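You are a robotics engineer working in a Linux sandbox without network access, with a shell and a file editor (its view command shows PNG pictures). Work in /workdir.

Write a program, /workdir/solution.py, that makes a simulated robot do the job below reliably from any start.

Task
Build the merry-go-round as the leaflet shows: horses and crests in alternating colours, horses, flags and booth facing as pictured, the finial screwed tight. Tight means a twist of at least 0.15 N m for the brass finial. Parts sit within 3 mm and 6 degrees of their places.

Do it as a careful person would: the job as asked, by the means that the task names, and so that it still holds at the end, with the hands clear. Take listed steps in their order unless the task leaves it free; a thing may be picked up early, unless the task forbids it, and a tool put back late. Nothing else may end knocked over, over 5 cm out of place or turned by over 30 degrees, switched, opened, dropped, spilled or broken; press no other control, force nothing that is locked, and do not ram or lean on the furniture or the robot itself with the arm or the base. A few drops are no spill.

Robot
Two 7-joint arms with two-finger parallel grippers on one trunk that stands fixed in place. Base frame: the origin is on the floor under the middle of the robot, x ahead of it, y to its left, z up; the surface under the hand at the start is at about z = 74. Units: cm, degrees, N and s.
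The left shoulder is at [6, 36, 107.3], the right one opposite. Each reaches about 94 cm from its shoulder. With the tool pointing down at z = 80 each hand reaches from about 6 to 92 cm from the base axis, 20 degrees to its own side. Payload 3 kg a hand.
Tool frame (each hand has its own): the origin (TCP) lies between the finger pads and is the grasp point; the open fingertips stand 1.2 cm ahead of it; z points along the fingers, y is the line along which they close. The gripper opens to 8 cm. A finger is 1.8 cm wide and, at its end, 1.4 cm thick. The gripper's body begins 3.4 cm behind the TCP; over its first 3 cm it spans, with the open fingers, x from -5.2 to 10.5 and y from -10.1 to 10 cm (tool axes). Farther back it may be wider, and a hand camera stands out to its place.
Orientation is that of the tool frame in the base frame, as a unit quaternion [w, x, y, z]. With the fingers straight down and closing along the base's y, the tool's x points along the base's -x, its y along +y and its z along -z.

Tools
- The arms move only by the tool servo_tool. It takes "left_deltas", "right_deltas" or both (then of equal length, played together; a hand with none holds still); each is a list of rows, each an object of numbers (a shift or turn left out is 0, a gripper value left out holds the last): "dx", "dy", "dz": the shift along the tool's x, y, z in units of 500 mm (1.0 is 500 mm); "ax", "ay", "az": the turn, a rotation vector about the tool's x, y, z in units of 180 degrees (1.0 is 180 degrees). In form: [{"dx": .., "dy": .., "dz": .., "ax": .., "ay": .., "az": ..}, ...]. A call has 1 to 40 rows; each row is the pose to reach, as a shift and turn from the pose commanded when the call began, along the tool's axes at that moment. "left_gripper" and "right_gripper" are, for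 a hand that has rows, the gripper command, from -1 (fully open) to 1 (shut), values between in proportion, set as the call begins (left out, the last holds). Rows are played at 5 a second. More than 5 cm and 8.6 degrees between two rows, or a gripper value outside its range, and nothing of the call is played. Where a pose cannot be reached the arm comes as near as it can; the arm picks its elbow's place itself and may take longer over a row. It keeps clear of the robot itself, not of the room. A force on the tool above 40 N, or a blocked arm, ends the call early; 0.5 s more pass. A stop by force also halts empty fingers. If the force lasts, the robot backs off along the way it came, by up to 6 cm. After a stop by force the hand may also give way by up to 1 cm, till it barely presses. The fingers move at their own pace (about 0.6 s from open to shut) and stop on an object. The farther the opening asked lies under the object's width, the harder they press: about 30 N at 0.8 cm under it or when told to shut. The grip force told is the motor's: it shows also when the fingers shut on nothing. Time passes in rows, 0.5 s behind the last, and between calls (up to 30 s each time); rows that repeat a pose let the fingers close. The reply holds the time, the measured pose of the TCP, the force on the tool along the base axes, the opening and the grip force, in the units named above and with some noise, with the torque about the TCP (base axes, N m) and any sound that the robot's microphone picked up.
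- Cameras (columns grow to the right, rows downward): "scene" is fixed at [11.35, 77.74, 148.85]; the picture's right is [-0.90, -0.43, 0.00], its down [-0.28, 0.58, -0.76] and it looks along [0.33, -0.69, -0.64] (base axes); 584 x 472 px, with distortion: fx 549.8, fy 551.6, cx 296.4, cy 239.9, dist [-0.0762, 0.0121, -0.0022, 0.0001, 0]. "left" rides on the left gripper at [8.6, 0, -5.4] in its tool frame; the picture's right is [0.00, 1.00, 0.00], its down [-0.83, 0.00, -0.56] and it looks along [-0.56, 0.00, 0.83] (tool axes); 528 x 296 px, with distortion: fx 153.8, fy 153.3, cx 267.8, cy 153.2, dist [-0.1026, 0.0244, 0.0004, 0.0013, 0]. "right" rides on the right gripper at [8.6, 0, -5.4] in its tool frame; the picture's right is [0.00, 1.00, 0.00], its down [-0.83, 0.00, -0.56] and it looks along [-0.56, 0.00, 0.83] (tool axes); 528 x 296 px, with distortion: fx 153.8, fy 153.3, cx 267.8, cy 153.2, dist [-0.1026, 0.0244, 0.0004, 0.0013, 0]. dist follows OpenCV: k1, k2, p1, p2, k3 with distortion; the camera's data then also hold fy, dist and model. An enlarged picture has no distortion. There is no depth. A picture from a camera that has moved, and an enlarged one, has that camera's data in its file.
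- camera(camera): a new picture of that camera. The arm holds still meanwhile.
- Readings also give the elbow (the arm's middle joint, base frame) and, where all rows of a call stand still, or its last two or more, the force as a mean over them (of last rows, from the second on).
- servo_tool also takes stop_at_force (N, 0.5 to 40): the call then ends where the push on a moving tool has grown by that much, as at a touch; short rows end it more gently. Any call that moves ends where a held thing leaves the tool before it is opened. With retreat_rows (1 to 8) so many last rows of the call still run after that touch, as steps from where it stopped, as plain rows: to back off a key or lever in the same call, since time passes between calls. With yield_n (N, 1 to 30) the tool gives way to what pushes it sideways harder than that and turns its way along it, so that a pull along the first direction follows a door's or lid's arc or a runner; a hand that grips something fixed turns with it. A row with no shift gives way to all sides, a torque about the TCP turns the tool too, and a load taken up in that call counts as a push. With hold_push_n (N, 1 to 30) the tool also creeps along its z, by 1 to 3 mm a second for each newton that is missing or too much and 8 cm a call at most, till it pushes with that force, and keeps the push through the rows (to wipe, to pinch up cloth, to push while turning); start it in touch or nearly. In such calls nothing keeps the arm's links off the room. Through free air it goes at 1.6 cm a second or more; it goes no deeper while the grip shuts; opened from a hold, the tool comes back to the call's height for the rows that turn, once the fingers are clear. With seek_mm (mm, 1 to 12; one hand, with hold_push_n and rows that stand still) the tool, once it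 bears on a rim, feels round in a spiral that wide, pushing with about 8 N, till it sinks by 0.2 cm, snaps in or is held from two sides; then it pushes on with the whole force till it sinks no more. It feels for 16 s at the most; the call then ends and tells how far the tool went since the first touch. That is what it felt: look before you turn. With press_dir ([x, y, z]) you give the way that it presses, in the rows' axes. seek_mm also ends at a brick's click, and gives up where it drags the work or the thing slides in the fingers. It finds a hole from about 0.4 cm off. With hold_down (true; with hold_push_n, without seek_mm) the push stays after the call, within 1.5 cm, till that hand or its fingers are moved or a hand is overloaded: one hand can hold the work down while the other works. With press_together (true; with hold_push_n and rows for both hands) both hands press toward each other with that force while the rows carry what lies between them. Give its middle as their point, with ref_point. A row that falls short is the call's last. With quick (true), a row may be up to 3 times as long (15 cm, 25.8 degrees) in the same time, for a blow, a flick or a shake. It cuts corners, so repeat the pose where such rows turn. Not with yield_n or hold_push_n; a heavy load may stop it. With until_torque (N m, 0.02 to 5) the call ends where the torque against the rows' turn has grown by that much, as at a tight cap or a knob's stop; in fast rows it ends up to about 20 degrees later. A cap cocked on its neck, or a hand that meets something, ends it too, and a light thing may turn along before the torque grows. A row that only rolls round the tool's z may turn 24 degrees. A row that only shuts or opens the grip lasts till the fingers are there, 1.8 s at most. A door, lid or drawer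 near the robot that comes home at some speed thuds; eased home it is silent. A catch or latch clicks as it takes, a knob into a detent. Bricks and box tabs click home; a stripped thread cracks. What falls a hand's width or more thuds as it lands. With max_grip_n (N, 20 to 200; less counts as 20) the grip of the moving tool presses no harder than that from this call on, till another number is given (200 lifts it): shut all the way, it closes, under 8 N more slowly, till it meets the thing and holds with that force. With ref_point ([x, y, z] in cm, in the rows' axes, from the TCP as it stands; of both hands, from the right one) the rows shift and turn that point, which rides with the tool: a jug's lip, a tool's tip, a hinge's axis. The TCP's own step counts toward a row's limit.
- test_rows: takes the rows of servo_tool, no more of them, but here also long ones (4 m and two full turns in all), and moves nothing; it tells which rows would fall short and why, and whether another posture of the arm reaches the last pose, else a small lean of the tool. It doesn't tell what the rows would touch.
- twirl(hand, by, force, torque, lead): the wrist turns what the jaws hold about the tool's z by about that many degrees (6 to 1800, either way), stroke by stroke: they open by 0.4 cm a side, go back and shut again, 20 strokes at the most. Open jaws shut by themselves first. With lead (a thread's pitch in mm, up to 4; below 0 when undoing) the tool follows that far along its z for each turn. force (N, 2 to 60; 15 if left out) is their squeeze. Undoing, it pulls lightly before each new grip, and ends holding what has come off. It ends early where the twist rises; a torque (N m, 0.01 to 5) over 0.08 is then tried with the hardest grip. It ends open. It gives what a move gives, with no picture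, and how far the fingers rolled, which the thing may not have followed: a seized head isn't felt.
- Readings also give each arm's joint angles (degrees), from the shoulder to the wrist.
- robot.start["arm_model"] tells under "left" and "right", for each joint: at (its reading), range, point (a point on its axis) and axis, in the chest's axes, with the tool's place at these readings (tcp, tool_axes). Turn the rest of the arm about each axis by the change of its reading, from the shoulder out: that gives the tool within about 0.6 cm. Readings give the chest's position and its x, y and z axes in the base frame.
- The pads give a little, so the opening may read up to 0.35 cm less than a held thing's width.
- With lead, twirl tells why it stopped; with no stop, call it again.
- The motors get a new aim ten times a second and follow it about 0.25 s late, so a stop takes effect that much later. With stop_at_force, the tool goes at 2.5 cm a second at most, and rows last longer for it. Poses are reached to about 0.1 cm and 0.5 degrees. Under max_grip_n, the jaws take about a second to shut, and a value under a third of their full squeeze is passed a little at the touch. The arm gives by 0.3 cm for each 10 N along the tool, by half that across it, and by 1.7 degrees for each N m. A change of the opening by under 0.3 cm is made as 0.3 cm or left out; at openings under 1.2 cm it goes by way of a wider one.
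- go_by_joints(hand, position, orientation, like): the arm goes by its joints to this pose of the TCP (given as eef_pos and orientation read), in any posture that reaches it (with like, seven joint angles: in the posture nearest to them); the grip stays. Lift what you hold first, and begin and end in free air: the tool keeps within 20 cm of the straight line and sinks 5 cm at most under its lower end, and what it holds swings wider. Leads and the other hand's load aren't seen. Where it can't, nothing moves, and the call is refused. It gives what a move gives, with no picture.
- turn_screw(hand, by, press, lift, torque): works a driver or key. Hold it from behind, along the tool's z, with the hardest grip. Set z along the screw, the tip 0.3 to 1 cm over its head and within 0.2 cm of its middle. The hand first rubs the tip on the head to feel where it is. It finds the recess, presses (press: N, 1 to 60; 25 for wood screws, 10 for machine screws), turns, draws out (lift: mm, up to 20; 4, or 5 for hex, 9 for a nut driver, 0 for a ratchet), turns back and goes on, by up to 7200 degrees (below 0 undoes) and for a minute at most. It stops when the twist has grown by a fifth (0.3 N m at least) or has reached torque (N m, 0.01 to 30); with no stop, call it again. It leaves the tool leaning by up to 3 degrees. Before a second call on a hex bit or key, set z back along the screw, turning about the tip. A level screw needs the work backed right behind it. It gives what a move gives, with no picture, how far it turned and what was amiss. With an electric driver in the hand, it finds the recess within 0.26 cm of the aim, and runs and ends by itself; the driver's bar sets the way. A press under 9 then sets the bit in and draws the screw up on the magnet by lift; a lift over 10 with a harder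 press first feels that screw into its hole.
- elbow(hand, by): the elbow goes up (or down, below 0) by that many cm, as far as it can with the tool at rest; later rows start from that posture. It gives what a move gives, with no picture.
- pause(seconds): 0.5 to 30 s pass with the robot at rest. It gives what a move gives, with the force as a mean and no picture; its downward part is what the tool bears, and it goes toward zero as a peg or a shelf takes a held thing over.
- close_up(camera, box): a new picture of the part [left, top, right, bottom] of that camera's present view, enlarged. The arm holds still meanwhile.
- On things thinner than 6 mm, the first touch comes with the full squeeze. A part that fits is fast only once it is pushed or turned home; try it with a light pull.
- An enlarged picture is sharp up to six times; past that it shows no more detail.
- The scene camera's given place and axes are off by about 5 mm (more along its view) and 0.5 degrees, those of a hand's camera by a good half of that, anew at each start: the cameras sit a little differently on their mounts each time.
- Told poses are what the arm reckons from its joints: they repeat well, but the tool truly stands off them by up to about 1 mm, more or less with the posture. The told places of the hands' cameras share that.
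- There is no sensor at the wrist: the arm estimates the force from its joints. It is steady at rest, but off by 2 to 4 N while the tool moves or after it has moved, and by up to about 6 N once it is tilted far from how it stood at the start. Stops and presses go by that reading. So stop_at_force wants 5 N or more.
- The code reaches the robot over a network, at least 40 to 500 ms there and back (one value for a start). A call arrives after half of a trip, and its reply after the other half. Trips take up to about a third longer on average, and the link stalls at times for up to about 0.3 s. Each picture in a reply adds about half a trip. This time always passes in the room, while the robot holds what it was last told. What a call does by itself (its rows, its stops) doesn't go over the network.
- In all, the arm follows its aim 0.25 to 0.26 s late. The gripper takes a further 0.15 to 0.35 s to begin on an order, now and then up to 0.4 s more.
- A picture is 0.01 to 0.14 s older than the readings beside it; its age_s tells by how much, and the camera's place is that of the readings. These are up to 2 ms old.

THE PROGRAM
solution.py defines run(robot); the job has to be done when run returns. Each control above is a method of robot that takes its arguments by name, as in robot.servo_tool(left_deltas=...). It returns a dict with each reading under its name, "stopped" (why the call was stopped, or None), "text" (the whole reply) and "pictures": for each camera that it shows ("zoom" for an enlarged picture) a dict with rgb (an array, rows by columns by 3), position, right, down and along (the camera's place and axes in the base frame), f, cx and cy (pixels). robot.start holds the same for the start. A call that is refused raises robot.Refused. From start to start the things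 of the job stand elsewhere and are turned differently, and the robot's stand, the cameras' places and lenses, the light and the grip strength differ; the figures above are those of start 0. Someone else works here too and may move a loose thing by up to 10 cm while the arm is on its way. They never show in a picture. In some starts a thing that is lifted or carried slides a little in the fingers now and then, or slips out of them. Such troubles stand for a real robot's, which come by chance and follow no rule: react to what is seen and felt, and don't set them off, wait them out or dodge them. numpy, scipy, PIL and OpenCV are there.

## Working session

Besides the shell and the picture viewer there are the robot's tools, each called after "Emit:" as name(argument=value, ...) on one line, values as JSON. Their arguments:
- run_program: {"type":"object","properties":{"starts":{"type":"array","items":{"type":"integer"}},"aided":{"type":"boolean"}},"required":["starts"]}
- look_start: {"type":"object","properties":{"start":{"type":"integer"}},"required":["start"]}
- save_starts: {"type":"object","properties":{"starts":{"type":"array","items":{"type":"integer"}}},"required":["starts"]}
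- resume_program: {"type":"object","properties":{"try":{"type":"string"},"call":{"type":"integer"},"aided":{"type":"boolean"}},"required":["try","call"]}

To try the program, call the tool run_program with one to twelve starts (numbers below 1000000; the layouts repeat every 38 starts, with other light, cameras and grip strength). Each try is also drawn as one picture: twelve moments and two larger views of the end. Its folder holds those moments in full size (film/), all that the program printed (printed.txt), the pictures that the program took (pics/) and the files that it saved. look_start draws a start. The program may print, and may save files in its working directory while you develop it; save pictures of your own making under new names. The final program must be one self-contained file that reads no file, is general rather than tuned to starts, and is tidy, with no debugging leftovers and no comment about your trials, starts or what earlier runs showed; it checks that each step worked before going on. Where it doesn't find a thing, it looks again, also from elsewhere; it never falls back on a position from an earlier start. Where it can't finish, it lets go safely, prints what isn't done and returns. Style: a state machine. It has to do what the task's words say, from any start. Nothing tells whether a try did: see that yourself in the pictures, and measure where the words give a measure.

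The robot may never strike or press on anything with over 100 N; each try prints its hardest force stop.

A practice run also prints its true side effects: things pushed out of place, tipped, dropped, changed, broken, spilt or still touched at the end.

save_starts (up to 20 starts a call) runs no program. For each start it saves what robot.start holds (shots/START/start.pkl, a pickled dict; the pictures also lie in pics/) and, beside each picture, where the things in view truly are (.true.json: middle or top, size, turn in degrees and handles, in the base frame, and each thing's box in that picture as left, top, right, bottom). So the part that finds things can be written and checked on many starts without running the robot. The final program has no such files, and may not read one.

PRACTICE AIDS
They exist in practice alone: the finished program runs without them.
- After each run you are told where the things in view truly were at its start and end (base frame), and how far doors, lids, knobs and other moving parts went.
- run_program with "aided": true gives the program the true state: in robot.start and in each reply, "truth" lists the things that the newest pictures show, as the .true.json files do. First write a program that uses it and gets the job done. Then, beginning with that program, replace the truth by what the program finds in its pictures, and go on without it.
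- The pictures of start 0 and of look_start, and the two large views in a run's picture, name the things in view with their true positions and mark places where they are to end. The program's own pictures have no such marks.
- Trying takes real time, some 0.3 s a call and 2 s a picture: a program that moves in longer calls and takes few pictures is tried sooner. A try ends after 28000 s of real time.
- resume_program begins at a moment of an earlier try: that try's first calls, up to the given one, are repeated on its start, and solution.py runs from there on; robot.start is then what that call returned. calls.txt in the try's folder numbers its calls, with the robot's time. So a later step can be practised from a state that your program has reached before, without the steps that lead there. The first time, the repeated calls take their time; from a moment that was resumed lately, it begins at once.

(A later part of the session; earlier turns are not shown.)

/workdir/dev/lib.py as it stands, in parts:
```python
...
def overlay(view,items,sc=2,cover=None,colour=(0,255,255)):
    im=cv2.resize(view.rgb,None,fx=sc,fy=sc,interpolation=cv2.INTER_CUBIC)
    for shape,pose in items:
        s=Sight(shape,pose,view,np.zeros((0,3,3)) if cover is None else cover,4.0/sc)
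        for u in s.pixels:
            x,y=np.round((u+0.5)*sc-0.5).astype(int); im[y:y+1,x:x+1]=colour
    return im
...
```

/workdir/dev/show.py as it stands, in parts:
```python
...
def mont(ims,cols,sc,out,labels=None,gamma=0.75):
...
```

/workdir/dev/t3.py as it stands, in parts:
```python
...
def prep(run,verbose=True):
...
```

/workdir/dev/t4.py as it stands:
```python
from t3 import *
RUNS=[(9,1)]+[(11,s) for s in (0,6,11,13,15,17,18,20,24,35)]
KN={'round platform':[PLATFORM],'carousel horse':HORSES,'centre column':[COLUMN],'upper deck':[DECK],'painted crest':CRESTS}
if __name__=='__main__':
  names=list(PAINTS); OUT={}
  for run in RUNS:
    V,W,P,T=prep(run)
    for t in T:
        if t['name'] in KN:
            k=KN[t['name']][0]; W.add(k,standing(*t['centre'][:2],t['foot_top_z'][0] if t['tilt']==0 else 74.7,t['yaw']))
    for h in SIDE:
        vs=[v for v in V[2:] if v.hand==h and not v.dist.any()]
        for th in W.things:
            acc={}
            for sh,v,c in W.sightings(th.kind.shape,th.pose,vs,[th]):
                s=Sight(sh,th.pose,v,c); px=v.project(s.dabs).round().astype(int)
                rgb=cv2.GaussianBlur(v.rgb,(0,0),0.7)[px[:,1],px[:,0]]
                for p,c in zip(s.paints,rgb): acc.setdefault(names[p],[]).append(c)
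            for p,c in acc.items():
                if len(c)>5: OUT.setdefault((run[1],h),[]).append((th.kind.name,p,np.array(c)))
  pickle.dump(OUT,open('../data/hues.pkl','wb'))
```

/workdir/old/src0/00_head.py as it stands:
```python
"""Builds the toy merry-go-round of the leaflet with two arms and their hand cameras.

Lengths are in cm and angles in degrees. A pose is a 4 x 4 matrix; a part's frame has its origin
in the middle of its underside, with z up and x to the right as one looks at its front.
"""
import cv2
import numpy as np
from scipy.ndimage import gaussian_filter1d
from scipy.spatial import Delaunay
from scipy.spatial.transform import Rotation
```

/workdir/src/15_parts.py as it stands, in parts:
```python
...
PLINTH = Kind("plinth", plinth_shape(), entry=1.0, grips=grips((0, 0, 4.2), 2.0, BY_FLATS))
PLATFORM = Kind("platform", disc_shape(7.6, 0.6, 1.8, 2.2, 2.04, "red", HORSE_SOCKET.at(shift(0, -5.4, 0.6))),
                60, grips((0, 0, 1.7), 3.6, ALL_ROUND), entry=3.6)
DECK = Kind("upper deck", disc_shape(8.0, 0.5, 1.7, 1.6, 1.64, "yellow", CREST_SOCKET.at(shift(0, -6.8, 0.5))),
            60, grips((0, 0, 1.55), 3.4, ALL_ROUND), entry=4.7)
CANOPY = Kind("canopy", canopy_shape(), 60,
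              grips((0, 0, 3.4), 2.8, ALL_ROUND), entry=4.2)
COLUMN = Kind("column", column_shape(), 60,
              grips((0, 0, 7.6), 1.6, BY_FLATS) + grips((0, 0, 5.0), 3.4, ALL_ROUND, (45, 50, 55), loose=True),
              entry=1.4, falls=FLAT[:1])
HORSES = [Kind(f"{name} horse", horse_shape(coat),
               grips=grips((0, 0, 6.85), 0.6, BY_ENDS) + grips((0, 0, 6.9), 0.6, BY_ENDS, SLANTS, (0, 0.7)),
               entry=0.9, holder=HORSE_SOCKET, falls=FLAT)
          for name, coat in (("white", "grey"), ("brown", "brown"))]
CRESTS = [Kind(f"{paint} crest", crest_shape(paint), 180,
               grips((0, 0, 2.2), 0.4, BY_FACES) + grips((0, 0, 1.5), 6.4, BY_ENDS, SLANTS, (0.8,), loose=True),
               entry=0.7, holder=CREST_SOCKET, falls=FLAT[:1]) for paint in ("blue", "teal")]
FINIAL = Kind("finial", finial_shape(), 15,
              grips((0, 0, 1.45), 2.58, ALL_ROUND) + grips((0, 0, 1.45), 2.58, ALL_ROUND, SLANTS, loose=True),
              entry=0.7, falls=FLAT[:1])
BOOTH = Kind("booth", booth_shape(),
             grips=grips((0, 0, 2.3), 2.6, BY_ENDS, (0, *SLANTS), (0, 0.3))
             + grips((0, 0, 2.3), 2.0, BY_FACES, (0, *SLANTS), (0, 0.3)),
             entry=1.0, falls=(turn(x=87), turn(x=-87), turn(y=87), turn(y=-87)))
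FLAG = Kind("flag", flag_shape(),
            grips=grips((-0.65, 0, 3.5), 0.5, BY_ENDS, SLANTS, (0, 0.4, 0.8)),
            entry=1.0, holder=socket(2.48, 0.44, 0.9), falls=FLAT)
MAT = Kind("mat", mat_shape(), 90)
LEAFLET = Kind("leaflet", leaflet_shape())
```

```bash
cd /workdir/dev && python t6.py 6 | cut -c1-100 | grep -v -e horse -e mat -e plat -e canopy -e deck && python - <<'E'
from t6 import *
ims=[]
for n in (6,0):
    V,W,P,T=prep((11,n),False); KK={k.name:k for k in (PLINTH,PLATFORM,DECK,CANOPY,COLUMN,*HORSES,*CRESTS,FINIAL,BOOTH,FLAG,MAT,LEAFLET)}
    it=[(KK[k].shape,p) for k,p in pickle.load(open(f'../data/world{n}.pkl','rb'))]
    ims+=[overlay(V[k],it,1.8)[::-1,::-1] for k in (16,18,20)]
mont([ims[i] for i in (0,3,1,4,2,5)],2,1,'../pics/a.png')
E
```

```text
column [ 44.97 -31.9   80.21] -2 0 0.80 0.66
teal crest [ 70.02 -22.7   76.21] -92 0 0.76 0.93
blue crest [ 65.44 -22.6   76.25] 89 0 0.81 0.85
blue crest [ 60.89 -22.51  76.22] 87 1 0.82 0.83
blue crest [ 63.57 -23.67  76.34] 136 0 0.29 0.40
blue crest [ 63.71 -20.62  76.4 ] -20 0 0.39 0.35
teal crest [ 56.25 -22.4   76.26] -91 0 0.83 0.71
blue crest [ 63.79 -22.56  76.42] 121 0 0.37 0.32
teal crest [ 69.35 -25.25  76.23] -77 0 0.37 0.18
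blue crest [ 60.3  -25.45  76.3 ] 72 0 0.26 0.34
blue crest [ 65.53 -26.6   76.31] 94 0 0.26 0.30
teal crest [ 70.17 -18.6   76.26] 88 0 0.38 0.36
teal crest [ 55.87 -25.09  76.46] -99 1 0.40 0.20
blue crest [ 66.08 -18.51  76.2 ] -1 0 0.33 0.00
teal crest [ 51.64 -22.36  76.27] 89 0 0.83 0.41
teal crest [ 70.74 -22.42  74.92] 83 90 0.41 0.75
blue crest [ 65.98 -22.37  75.01] -97 90 0.45 0.09
blue crest [ 64.64 -19.82  74.97] 3 90 0.27 0.08
blue crest [ 64.8  -23.4   75.01] 116 90 0.21 0.10
flag [ 51.95 -42.79  78.25] -91 1 0.77 0.48
flag [ 59.84 -56.61  77.7 ] 17 0 0.26 0.48
flag [ 56.54 -43.71  74.92] 5 90 0.35 0.10
flag [ 71.22 -53.47  74.15] -175 90 0.37 0.41
flag [ 63.6  -56.31  74.23] -49 90 0.23 0.51
flag [ 55.48 -42.15  74.92] -82 90 0.40 0.20
flag [ 71.94 -53.35  74.19] 49 90 0.34 0.41
flag [ 54.45 -40.14  74.87] 141 90 0.28 0.22
flag [ 62.84 -54.72  74.21] -178 90 0.27 0.38
booth [ 63.27 -25.49  77.09] 72 0 0.27 0.19
booth [ 58.56 -24.39  77.1 ] 69 0 0.33 0.19
booth [ 63.94 -23.17  77.05] 110 0 0.45 0.15
booth [ 59.52 -21.98  77.08] 75 0 0.35 0.17
booth [ 67.33 -24.23  75.78] 106 87 0.41 0.32
booth [ 67.03 -20.66  75.91] 2 87 0.39 0.20
booth [ 48.64 -20.42  75.86] -89 87 0.37 0.24
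booth [ 48.11 -23.92  75.86] -89 87 0.26 0.25
booth [ 63.53 -25.05  76.04] -5 87 0.36 0.24
booth [ 58.95 -24.82  76.03] -3 87 0.39 0.25
booth [ 66.56 -23.45  76.18] 87 87 0.34 0.24
booth [ 59.02 -20.19  76.07] 3 87 0.34 0.21
booth [ 66.11 -25.08  76.15] -76 87 0.29 0.50
booth [ 61.9  -24.49  76.17] -91 87 0.22 0.38
booth [ 66.46 -21.1   76.01] -93 87 0.38 0.07
booth [ 63.55 -24.56  76.1 ] 179 87 0.40 0.26
finial [ 69.77 -52.04  75.73] 174 0 0.36 0.92
finial [ 55.66 -41.07  76.3 ] -176 0 0.60 0.65
finial [ 69.71 -52.37  75.22] -132 90 0.42 0.93
finial [ 55.3  -41.26  75.91] -59 90 0.87 0.63
```

View /workdir/pics/a.png

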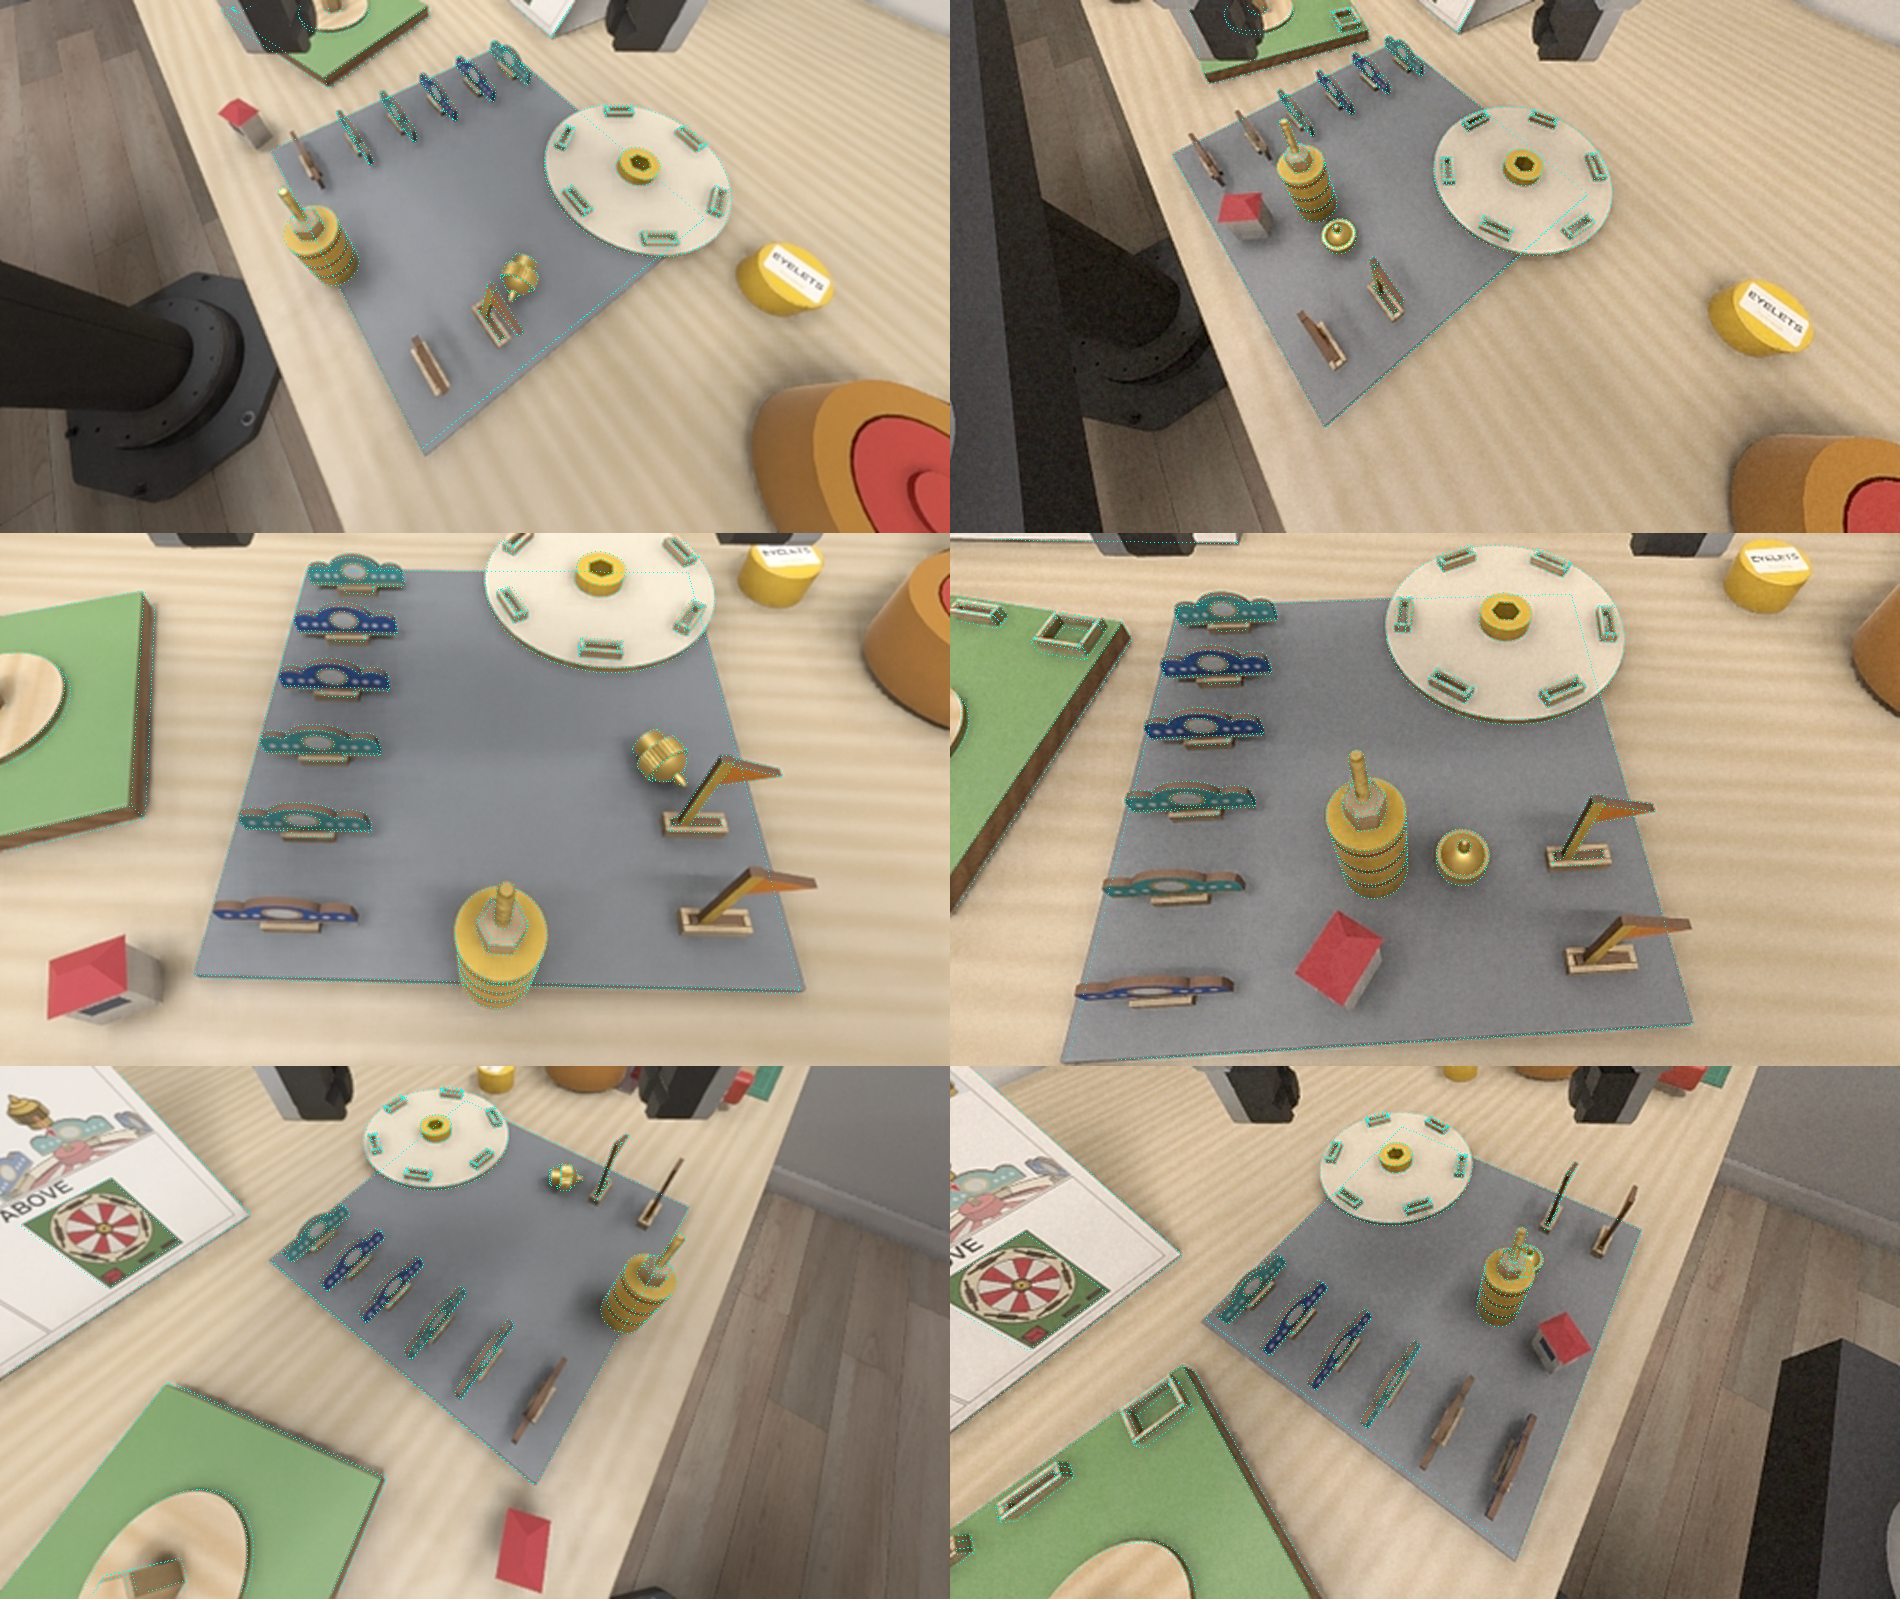

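```bash
cd /workdir; ls; wc -l src/*.py dev/*.py; cat src/00_head.py src/10_geo.py src/15_parts.py
```

```text
data
dev
old
pics
runs
shots
solution.py
src
start0
    19 src/00_head.py
   222 src/10_geo.py
   178 src/15_parts.py
   278 src/20_fit.py
   199 src/30_arm.py
   194 src/40_world.py
   108 src/50_plan.py
    71 src/60_job.py
    28 dev/c1.py
    11 dev/e1.py
    28 dev/e2.py
    28 dev/e3.py
    63 dev/e4.py
    41 dev/e5.py
    40 dev/lib.py
     5 dev/m1.py
    10 dev/m10.py
    14 dev/m11.py
    12 dev/m12.py
    21 dev/m13.py
    22 dev/m14.py
     5 dev/m15.py
    26 dev/m2.py
    13 dev/m3.py
    31 dev/m4.py
     4 dev/m5.py
    11 dev/m6.py
    17 dev/m7.py
     5 dev/m8.py
    22 dev/m9.py
    13 dev/mont.py
    47 dev/pre.py
    13 dev/show.py
    12 dev/t1.py
    13 dev/t2.py
    31 dev/t3.py
    21 dev/t4.py
    28 dev/t5.py
    40 dev/t6.py
    25 dev/tail0.py
    16 dev/x1.py
    25 dev/x2.py
    24 dev/xp.py
  2034 total
"""Builds the toy merry-go-round of the leaflet with two arms and their hand cameras.

Every part has a small model. Parts are found by colour, and their poses are measured by fitting
the models' edges to enlarged pictures: before each grasp, in the hand over the seat, and again
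once let go. A state machine takes the parts to their seats in the leaflet's order.

Lengths are in cm and angles in degrees. A pose is a 4 x 4 matrix. A part's frame has its origin
in the middle of its underside, with z up and x to the right as one looks at its front.
"""
from dataclasses import dataclass, field
from enum import Enum, auto
from functools import cached_property, lru_cache
from itertools import islice, product

import cv2
import numpy as np
from scipy.ndimage import gaussian_filter1d, maximum_filter
from scipy.spatial import Delaunay, cKDTree
from scipy.spatial.transform import Rotation


# ---------------------------------------------------------------- poses

def shift(x=0.0, y=0.0, z=0.0):
    pose = np.eye(4)
    pose[:3, 3] = x, y, z
    return pose


def turn(x=0.0, y=0.0, z=0.0):
    """The turn by a rotation vector in degrees."""
    pose = np.eye(4)
    pose[:3, :3] = cv2.Rodrigues(np.radians([x, y, z], dtype=float))[0]
    return pose


def twist(six):
    return shift(*six[:3]) @ turn(*six[3:])


def untwist(pose):
    return np.r_[pose[:3, 3], Rotation.from_matrix(pose[:3, :3]).as_rotvec(degrees=True)]


def inv(pose):
    return np.linalg.inv(pose)


def carry(pose, points):
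    return np.asarray(points, float) @ pose[:3, :3].T + pose[:3, 3]


def standing(x, y, z, yaw=0.0):
    return shift(x, y, z) @ turn(z=yaw)


def raised(pose, by):
    return shift(z=by) @ pose


def yaw_of(pose):
    return float(np.degrees(np.arctan2(pose[1, 0], pose[0, 0])))


def tilt_of(pose):
    return float(np.degrees(np.arccos(np.clip(pose[2, 2], -1, 1))))


def apart(pose, other):
    """The distance and the angle between two poses."""
    step = untwist(inv(pose) @ other)
    return norm(step[:3]), norm(step[3:])


def near(pose, other, distance, angle):
    return bool(np.all(np.array(apart(pose, other)) <= (distance, angle)))


def wrap(angle, period=360.0):
    return (angle + period / 2) % period - period / 2


def norm(vector):
    return float(np.linalg.norm(vector))


def unit(vectors):
    return vectors / np.maximum(np.linalg.norm(vectors, axis=-1, keepdims=True), 1e-12)


def grid(*axes):
    return np.stack(np.meshgrid(*axes, indexing="ij"), -1).reshape(-1, len(axes)).astype(float)


# ---------------------------------------------------------------- shapes

# Hues as log(red / green), log(blue / green); thin or blurred patches look paler.
PAINTS = {
    "red": [(0.45, 0.0), (0.62, -0.2), (0.75, 0.0), (1.0, 0.0)], "orange": [(0.45, -0.72), (0.55, -1.0)],
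    "yellow": [(0.17, -0.58), (0.23, -0.8), (0.24, -1.05)], "green": [(-0.26, -0.47)],
    "teal": [(-0.25, -0.06), (-0.55, -0.02), (-0.85, 0.0)], "blue": [(-0.08, 0.22), (-0.25, 0.42), (-0.5, 0.58)],
    "brown": [(0.4, -0.42)], "wood": [(0.145, -0.275), (0.08, -0.16)], "grey": [(0.0, -0.02)],
}
PAINT = {name: number for number, name in enumerate(PAINTS)}


class Shape:
    """Triangles that hide what is behind them, and the edges and dabs of paint that may show.

    An edge has two ends, the normals of the two faces at it, and a weight for the case that both
    faces are seen; on the outline of the shape it always counts in full.
    """

    def __init__(self, triangles=(), ends=(), normals=(), crease=(), dabs=(), paints=()):
        self.triangles = np.reshape(triangles, (-1, 3, 3)).astype(float)
        self.ends = np.reshape(ends, (-1, 2, 3)).astype(float)
        self.normals = np.reshape(normals, (-1, 2, 3)).astype(float)
        self.crease = np.array(crease, float)
        self.dabs = np.reshape(dabs, (-1, 3)).astype(float)
        self.paints = np.array(paints, int)

    def __add__(self, other):
        return joined([self, other])

    def at(self, pose):
        return Shape(carry(pose, self.triangles), carry(pose, self.ends),
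                     self.normals @ pose[:3, :3].T, self.crease, carry(pose, self.dabs), self.paints)

    @cached_property
    def skin(self):
        """Points all over the surface, about half a centimetre apart."""
        points = [np.zeros((0, 3))]
        for a, b, c in self.triangles:
            count = int(max(norm(b - a), norm(c - a), norm(c - b)) / 0.3) + 1
            shares = grid(*[np.linspace(0, 1, count + 1)] * 2)
            points.append(a + shares[shares.sum(1) < 1.001] @ np.array([b - a, c - a]))
        points = np.concatenate(points)
        points = points[np.argsort(-np.linalg.norm(points - points.mean(0), axis=1))]
        return points[np.unique(np.floor(points / 0.45 + 0.3), axis=0, return_index=True)[1]]

    @cached_property
    def middle(self):
        corners = self.triangles.reshape(-1, 3)
        return (corners.min(0) + corners.max(0)) / 2

    @cached_property
    def radius(self):
        return float(np.linalg.norm(self.triangles - self.middle, axis=2).max())


def joined(shapes):
    shapes = [Shape(), *shapes]
    return Shape(*(np.concatenate([getattr(shape, key) for shape in shapes])
                   for key in ("triangles", "ends", "normals", "crease", "dabs", "paints")))


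def sixfold(shape):
    return joined(shape.at(turn(z=60 * k)) for k in range(6))


def ring(radius, count=48, start=0.0):
    angles = np.radians(start + np.arange(count) * 360 / count)
    return radius * np.c_[np.cos(angles), np.sin(angles)]


def hexagon(across_flats):
    """With corners on the y axis."""
    return ring(across_flats / np.sqrt(3), 6, 30)


def rectangle(x0, x1, y0, y1):
    return np.array([[x0, y0], [x1, y0], [x1, y1], [x0, y1]], float)


def centred(width, depth):
    return rectangle(-width / 2, width / 2, -depth / 2, depth / 2)


def mirrored(right_half):
    return [*right_half, *((-x, z) for x, z in reversed(right_half) if x)]


def filled(outline, z):
    corners = outline[Delaunay(outline, qhull_options="QJ").simplices]
    contour = outline.astype(np.float32)
    corners = corners[[cv2.pointPolygonTest(contour, tuple(c.mean(0)), False) > 0 for c in corners]]
    return np.concatenate([corners, np.full((len(corners), 3, 1), z)], axis=2)


def loft(*levels, crease=1.0):
    """A body through anticlockwise outlines at rising heights, given as (outline, z)."""
    rings = np.array([np.c_[outline, np.full(len(outline), z)] for outline, z in levels])
    after = np.roll(rings, -1, axis=1)
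    sides = unit(np.cross(after[1:] - rings[:-1], rings[1:] - after[:-1]))
    up = np.broadcast_to([0.0, 0.0, 1.0], rings[:1].shape)
    bands = np.concatenate([-up, sides, up])
    ends = np.concatenate([np.stack([rings, after], 2), np.stack([rings[:-1], rings[1:]], 2)])
    normals = np.concatenate([np.stack([bands[:-1], bands[1:]], 2),
                              np.stack([np.roll(sides, 1, axis=1), sides], 2)]).reshape(-1, 2, 3)
    triangles = [np.stack([rings[:-1], after[:-1], after[1:]], 2).reshape(-1, 3, 3),
                 np.stack([rings[:-1], after[1:], rings[1:]], 2).reshape(-1, 3, 3),
                 filled(*levels[0]), filled(*levels[-1])]
    sharp = (normals[:, 0] * normals[:, 1]).sum(1) < 0.85
    return Shape(np.concatenate(triangles), ends, normals, sharp * crease)


def prism(outline, z0, z1, crease=1.0):
    return loft((outline, z0), (outline, z1), crease=crease)


def lathe(*profile, count=32, crease=1.0):
    return loft(*((ring(radius, count), z) for radius, z in profile), crease=crease)


def line(outline, z=0.0, closed=True):
    """A line drawn on a face that looks up."""
    points = np.c_[outline, np.full(len(outline), z)]
    ends = np.stack([points, np.roll(points, -1, axis=0)], 1)[:None if closed else -1]
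    return Shape((), ends, np.broadcast_to([0.0, 0.0, 1.0], ends.shape), np.ones(len(ends)))


def dabs(paint, places, z=0.0):
    return Shape(dabs=np.c_[places, np.full(len(places), z)], paints=[PAINT[paint]] * len(places))


def cut_out(outline, thickness, face):
    """A flat upright piece with an outline in x and z, painted alike on both faces."""
    front = face.at(shift(z=thickness / 2))
    body = prism(np.array(outline, float), -thickness / 2, thickness / 2)
    return (body + front + front.at(np.diag([1.0, 1.0, -1.0, 1.0]))).at(turn(x=90))


def socket(length, width, height, wall=0.32, bevel=0.125):
    """Four walls round an opening of that length and width, bevelled on the inside."""
    def wall_piece(span, inner):
        section = np.array([[inner, 0], [inner + wall, 0], [inner + wall, height],
                            [inner + bevel, height], [inner, height - bevel]])
        return prism(section, -span / 2, span / 2, crease=0.5).at(turn(x=90))

    side, end = wall_piece(length + 2 * wall, width / 2), wall_piece(width, length / 2)
    return side.at(turn(z=90)) + side.at(turn(z=-90)) + end + end.at(turn(z=180))


# ---------------------------------------------------------------- the parts

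def pointing_down(x, y, z, yaw=0.0, lean=0.0):
    """The tool at a point, its camera towards -x at yaw 0; a lean lowers the camera."""
    return standing(x, y, z, yaw) @ turn(y=180 - lean)


@dataclass
class Grip:
    """The tool's pose in a part's frame. A loose grip serves only to stand the part up."""
    pose: np.ndarray
    width: float
    cost: float
    loose: bool


def grips(point, width, yaws, leans=(0,), backs=(0.0,), loose=False):
    """Grips with the pads' middle at a point, or drawn back from it to keep off the table."""
    return [Grip(pointing_down(*point, yaw, lean) @ shift(z=-0.4 - back), width,
                 abs(lean) / 40 + 2 * back, loose) for yaw, lean, back in product(yaws, leans, backs)]


@dataclass(eq=False)
class Kind:
    """What is known of a sort of thing before it is seen."""
    name: str
    shape: Shape
    period: float = 360.0        # the turn after which it looks the same
    grips: list = field(default_factory=list)
    entry: float = 0.0           # how far above its seat it comes free
    holder: Shape = None
    falls: tuple = ()            # the ways it lies when it has fallen over

    def rests(self):
        """Its poses at rest with its middle over the origin, the upright one first."""
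        poses = [fall @ shift(*-self.shape.middle) for fall in (np.eye(4), *self.falls)]
        return [raised(pose, -carry(pose, self.shape.triangles)[..., 2].min()) for pose in poses]

    def alike(self, pose):
        return [pose @ turn(z=angle) for angle in np.arange(0, 360, self.period)]


def plinth_shape():
    peg = loft((hexagon(2.0), 2.2), (hexagon(2.0), 5.6), (hexagon(1.7), 5.8), crease=0.4)
    sockets = [socket(2.64, 2.04, 1.0).at(BOOTH_SEAT)] + [socket(2.54, 0.44, 1.0).at(s) for s in FLAG_SEATS]
    lawn = [p for p in grid(np.linspace(-7, 7, 6), np.linspace(-7.5, 6.5, 6)) if norm(p) > 5]
    return (prism(rectangle(-8.48, 8.48, -11.48, 8.07), 0, 1.6, crease=0.5) + peg + joined(sockets)
            + lathe((4.2, 1.6), (4.2, 2.2), count=48) + dabs("wood", ring(3.2, 12), 2.2)
            + dabs("green", lawn + [(-2.8, -10.5), (-2.8, -9)], 1.6))


def disc_shape(radius, thickness, hub_radius, height, hole, paint, socket_shape):
    return (lathe((radius, 0), (radius, thickness), count=72) + sixfold(socket_shape)
            + lathe((hub_radius, thickness), (hub_radius, height)) + line(hexagon(hole), height)
            + dabs(paint, ring(hub_radius - 0.3, 12), height)
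            + dabs(paint, ring(hub_radius, 12), (thickness + height) / 2)
            + dabs("wood", np.r_[ring(3.5, 6), ring(radius - 1, 6)], thickness))


def canopy_shape():
    slope = shift(5.8, 0, 0.4) @ turn(y=25.5)
    seam = line([(0, 0), (-4.85, 0)], closed=False).at(slope)
    stripe = dabs("red", [(-0.8, 0), (-2.5, 0)]).at(turn(z=15) @ slope)
    return (lathe((5.8, 0), (5.8, 0.4), (1.4, 2.5), (1.4, 3.5), count=48) + line(ring(0.36, 12), 3.5)
            + sixfold(seam + seam.at(turn(z=30)) + stripe) + dabs("red", ring(0.9, 6), 3.5)
            + sixfold(dabs("grey", [(-0.8, 0), (-2.5, 0)]).at(turn(z=45) @ slope)))


def column_shape():
    head = loft((hexagon(1.6), 6.4), (hexagon(1.6), 7.7), (hexagon(1.25), 7.9), crease=0.6)
    bands = [lathe((1.71, z - 0.18), (1.71, z + 0.18)) for z in (2.0, 3.9, 5.8)]
    return (lathe((1.7, 0), (1.7, 6.4)) + head + joined(bands)
            + lathe((0.3, 7.9), (0.3, 11.0), (0.18, 11.1), count=12, crease=0)
            + joined(dabs("yellow", ring(1.7, 12), z) for z in (1.0, 2.95, 4.85))
            + dabs("yellow", ring(1.35, 6), 6.4))


def horse_shape(coat):
    outline = [
        (-0.45, 0), (0.45, 0), (0.6, 0.15), (0.6, 0.96), (0.3, 0.96), (0.3, 2.88), (0.97, 3.03),
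        (1.75, 2.8), (1.63, 2.1), (1.94, 2.05), (2.07, 3.05), (1.42, 3.3), (1.48, 3.66),
        (1.79, 4.51), (2.21, 4.31), (2.43, 4.6), (1.58, 5.6), (1.48, 5.27), (1.34, 5.29),
        (0.87, 4.21), (0.3, 4.34), (0.3, 7.8), (-0.3, 7.8), (-0.3, 4.34), (-0.8, 4.25),
        (-1.38, 3.93), (-1.39, 4.01), (-1.95, 4.01), (-2.29, 3.23), (-2.09, 2.85), (-1.51, 3.51),
        (-1.38, 3.25), (-1.67, 2.35), (-2.29, 1.79), (-2.07, 1.55), (-1.35, 2.08), (-0.72, 2.96),
        (-0.3, 2.89), (-0.3, 0.96), (-0.6, 0.96), (-0.6, 0.15)]
    hide = [(-1.0, 3.7), (-1.1, 3.2), (-1.3, 2.6), (-0.6, 3.25), (0, 3.1), (0.6, 3.25), (1.0, 3.5),
            (1.1, 3.9), (1.4, 4.4), (1.6, 4.8)]
    return cut_out(outline, 0.6, dabs(coat, hide) + dabs("yellow", [(0, z) for z in (2.1, 5.0, 5.7, 6.4, 7.1)]))


def crest_shape(paint):
    outline = mirrored([(0.85, 0), (1.0, 0.15), (1.0, 0.75), (3.2, 0.75), (3.2, 1.85), (3.07, 2.2),
                        (2.8, 2.42), (2.4, 2.5), (2.0, 2.42), (1.72, 2.25), (1.45, 2.67),
                        (1.03, 2.96), (0.55, 3.14), (0, 3.2)])
    oval = line(ring(1, 16) * (0.9, 0.76) + (0, 2.0)) + line([(-3.2, 0.96), (3.2, 0.96)], closed=False)
    ground = mirrored([(2.9, 1.2), (2.2, 1.2), (1.3, 1.17), (2.4, 2.1), (1.3, 2.2), (0.9, 2.7)])
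    return cut_out(outline, 0.4, oval + dabs(paint, ground))


def flag_shape():
    outline = [(-1.1, 0), (1.1, 0), (1.22, 0.15), (1.22, 0.94), (-0.4, 0.94), (-0.4, 5.2), (2.1, 6.1),
               (-0.4, 7.0), (-0.4, 7.2), (-0.9, 7.2), (-0.9, 0.94), (-1.22, 0.94), (-1.22, 0.15)]
    return cut_out(outline, 0.4, line([(-0.4, 5.2), (-0.4, 7.0)], closed=False)
                   + dabs("orange", [(0, 5.7), (0, 6.1), (0, 6.5), (0.6, 6.1), (1.2, 6.1)])
                   + dabs("yellow", [(-0.65, z) for z in (2, 3.5, 5, 6.5)]))


def booth_shape():
    walls = loft((centred(2.37, 1.77), 0), (centred(2.6, 2.0), 0.12), (centred(2.6, 2.0), 3.8))
    roof = loft((centred(3.0, 2.4), 3.8), (centred(1.2, 0.02), 4.8), crease=0.6)
    window = line(rectangle(-0.8, 0.8, 1.87, 2.97), 1) + dabs("blue", grid((-0.4, 0, 0.4), (2.2, 2.6)), 1)
    paint = [(x, y) for x, y in grid((-1.3, -0.7, 0.7, 1.3), (-1, -0.5, 0.5, 1)) if (abs(x) == 1.3) != (abs(y) == 1)]
    return (walls + roof + window.at(turn(x=90)) + dabs("grey", paint, 1.0)
            + dabs("red", grid((-1.05, 0, 1.05), (-0.6, 0, 0.6)), 4.3) + dabs("red", centred(2.7, 2.05), 3.97))


def finial_shape():
    return (lathe((0.9, 0), (0.9, 0.9), count=24) + lathe((1.29, 0.9), (1.29, 1.9), count=24)
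            + lathe((1.1, 1.9), (0.89, 2.3), (0.6, 2.53), (0.3, 2.62), count=24, crease=0.5)
            + lathe((0.3, 2.62), (0.3, 2.93), (0.08, 3.32), count=12, crease=0)
            + dabs("yellow", ring(0.9, 6), 0.4) + dabs("yellow", ring(1.29, 8), 1.4)
            + dabs("yellow", ring(0.89, 6), 2.3))


def mat_shape():
    inside, outside = np.linspace(-12, 12, 5), np.linspace(-10, 10, 3)
    return (prism(centred(MAT_SIDE, MAT_SIDE), 0, MAT_HEIGHT, crease=0.3) + dabs("grey", grid(inside, inside), MAT_HEIGHT)
            + dabs("wood", np.r_[grid((-15.5, 15.5), outside), grid(outside, (-15.5, 15.5))]))


def leaflet_shape():
    plan = rectangle(9.4, 15.3, 1.3, 8.0)
    sheet = (prism(rectangle(-21, 21, 0, 29.7), -0.3, 0, crease=0.3) + line(plan)
             + dabs("green", [(12.3, 1.9), (14.6, 2), (-3, 2.4), (-17.5, 21.5), (-13.5, 21)])
             + dabs("grey", grid((-19.5, -10, 4.5, 19), (2, 6, 12))))
    return sheet.at(shift(z=0.7) @ turn(x=60)) + dabs("wood", grid(np.linspace(-18, 18, 7), (-2.5,)))


MAT_SIDE, MAT_HEIGHT = 27.6, 0.7
BOOTH_SEAT = shift(-6.2, -9.3, 1.6)
FLAG_SEATS = shift(0.85, -9.9, 1.6), shift(6.05, -9.9, 1.6)
HORSE_SOCKET, CREST_SOCKET = socket(1.24, 0.64, 0.9), socket(2.04, 0.44, 0.7)
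ALL_ROUND, BY_FLATS, BY_ENDS, BY_FACES = range(0, 360, 15), range(30, 360, 60), (90, 270), (0, 180)
SLANTS = (-65, -60, -55, -50, -45, -40, -35, -30, 25, 30, 35, 40, 45, 50, 55, 60, 65)
FLAT = turn(x=90), turn(x=-90)

PLINTH = Kind("plinth", plinth_shape(), entry=1.0, grips=grips((0, 0, 4.2), 2.0, BY_FLATS))
PLATFORM = Kind("platform", disc_shape(7.6, 0.6, 1.8, 2.2, 2.04, "red", HORSE_SOCKET.at(shift(0, -5.4, 0.6))),
                60, grips((0, 0, 1.7), 3.6, ALL_ROUND), entry=3.6)
DECK = Kind("upper deck", disc_shape(8.0, 0.5, 1.7, 1.6, 1.64, "yellow", CREST_SOCKET.at(shift(0, -6.8, 0.5))),
            60, grips((0, 0, 1.55), 3.4, ALL_ROUND), entry=4.7)
CANOPY = Kind("canopy", canopy_shape(), 60,
              grips((0, 0, 3.4), 2.8, ALL_ROUND), entry=4.2)
COLUMN = Kind("column", column_shape(), 60,
              grips((0, 0, 7.6), 1.6, BY_FLATS) + grips((0, 0, 5.0), 3.4, ALL_ROUND, (45, 50, 55), loose=True),
              entry=1.4, falls=FLAT[:1])
HORSES = [Kind(f"{name} horse", horse_shape(coat),
               grips=grips((0, 0, 6.85), 0.6, BY_ENDS) + grips((0, 0, 6.9), 0.6, BY_ENDS, SLANTS, (0, 0.7)),
               entry=0.9, holder=HORSE_SOCKET, falls=FLAT)
          for name, coat in (("white", "grey"), ("brown", "brown"))]
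CRESTS = [Kind(f"{paint} crest", crest_shape(paint), 180,
               grips((0, 0, 2.2), 0.4, BY_FACES) + grips((0, 0, 1.5), 6.4, BY_ENDS, SLANTS, (0.8,), loose=True),
               entry=0.7, holder=CREST_SOCKET, falls=FLAT[:1]) for paint in ("blue", "teal")]
FINIAL = Kind("finial", finial_shape(), 15,
              grips((0, 0, 1.45), 2.58, ALL_ROUND) + grips((0, 0, 1.45), 2.58, ALL_ROUND, SLANTS, loose=True),
              entry=0.7, falls=FLAT[:1])
BOOTH = Kind("booth", booth_shape(),
             grips=grips((0, 0, 2.3), 2.6, BY_ENDS, (0, *SLANTS), (0, 0.3))
             + grips((0, 0, 2.3), 2.0, BY_FACES, (0, *SLANTS), (0, 0.3)),
             entry=1.0, falls=(turn(x=87), turn(x=-87), turn(y=87), turn(y=-87)))
FLAG = Kind("flag", flag_shape(),
            grips=grips((-0.65, 0, 3.5), 0.5, BY_ENDS, SLANTS, (0, 0.4, 0.8)),
            entry=1.0, holder=socket(2.48, 0.44, 0.9), falls=FLAT)
MAT = Kind("mat", mat_shape(), 90)
LEAFLET = Kind("leaflet", leaflet_shape())
```

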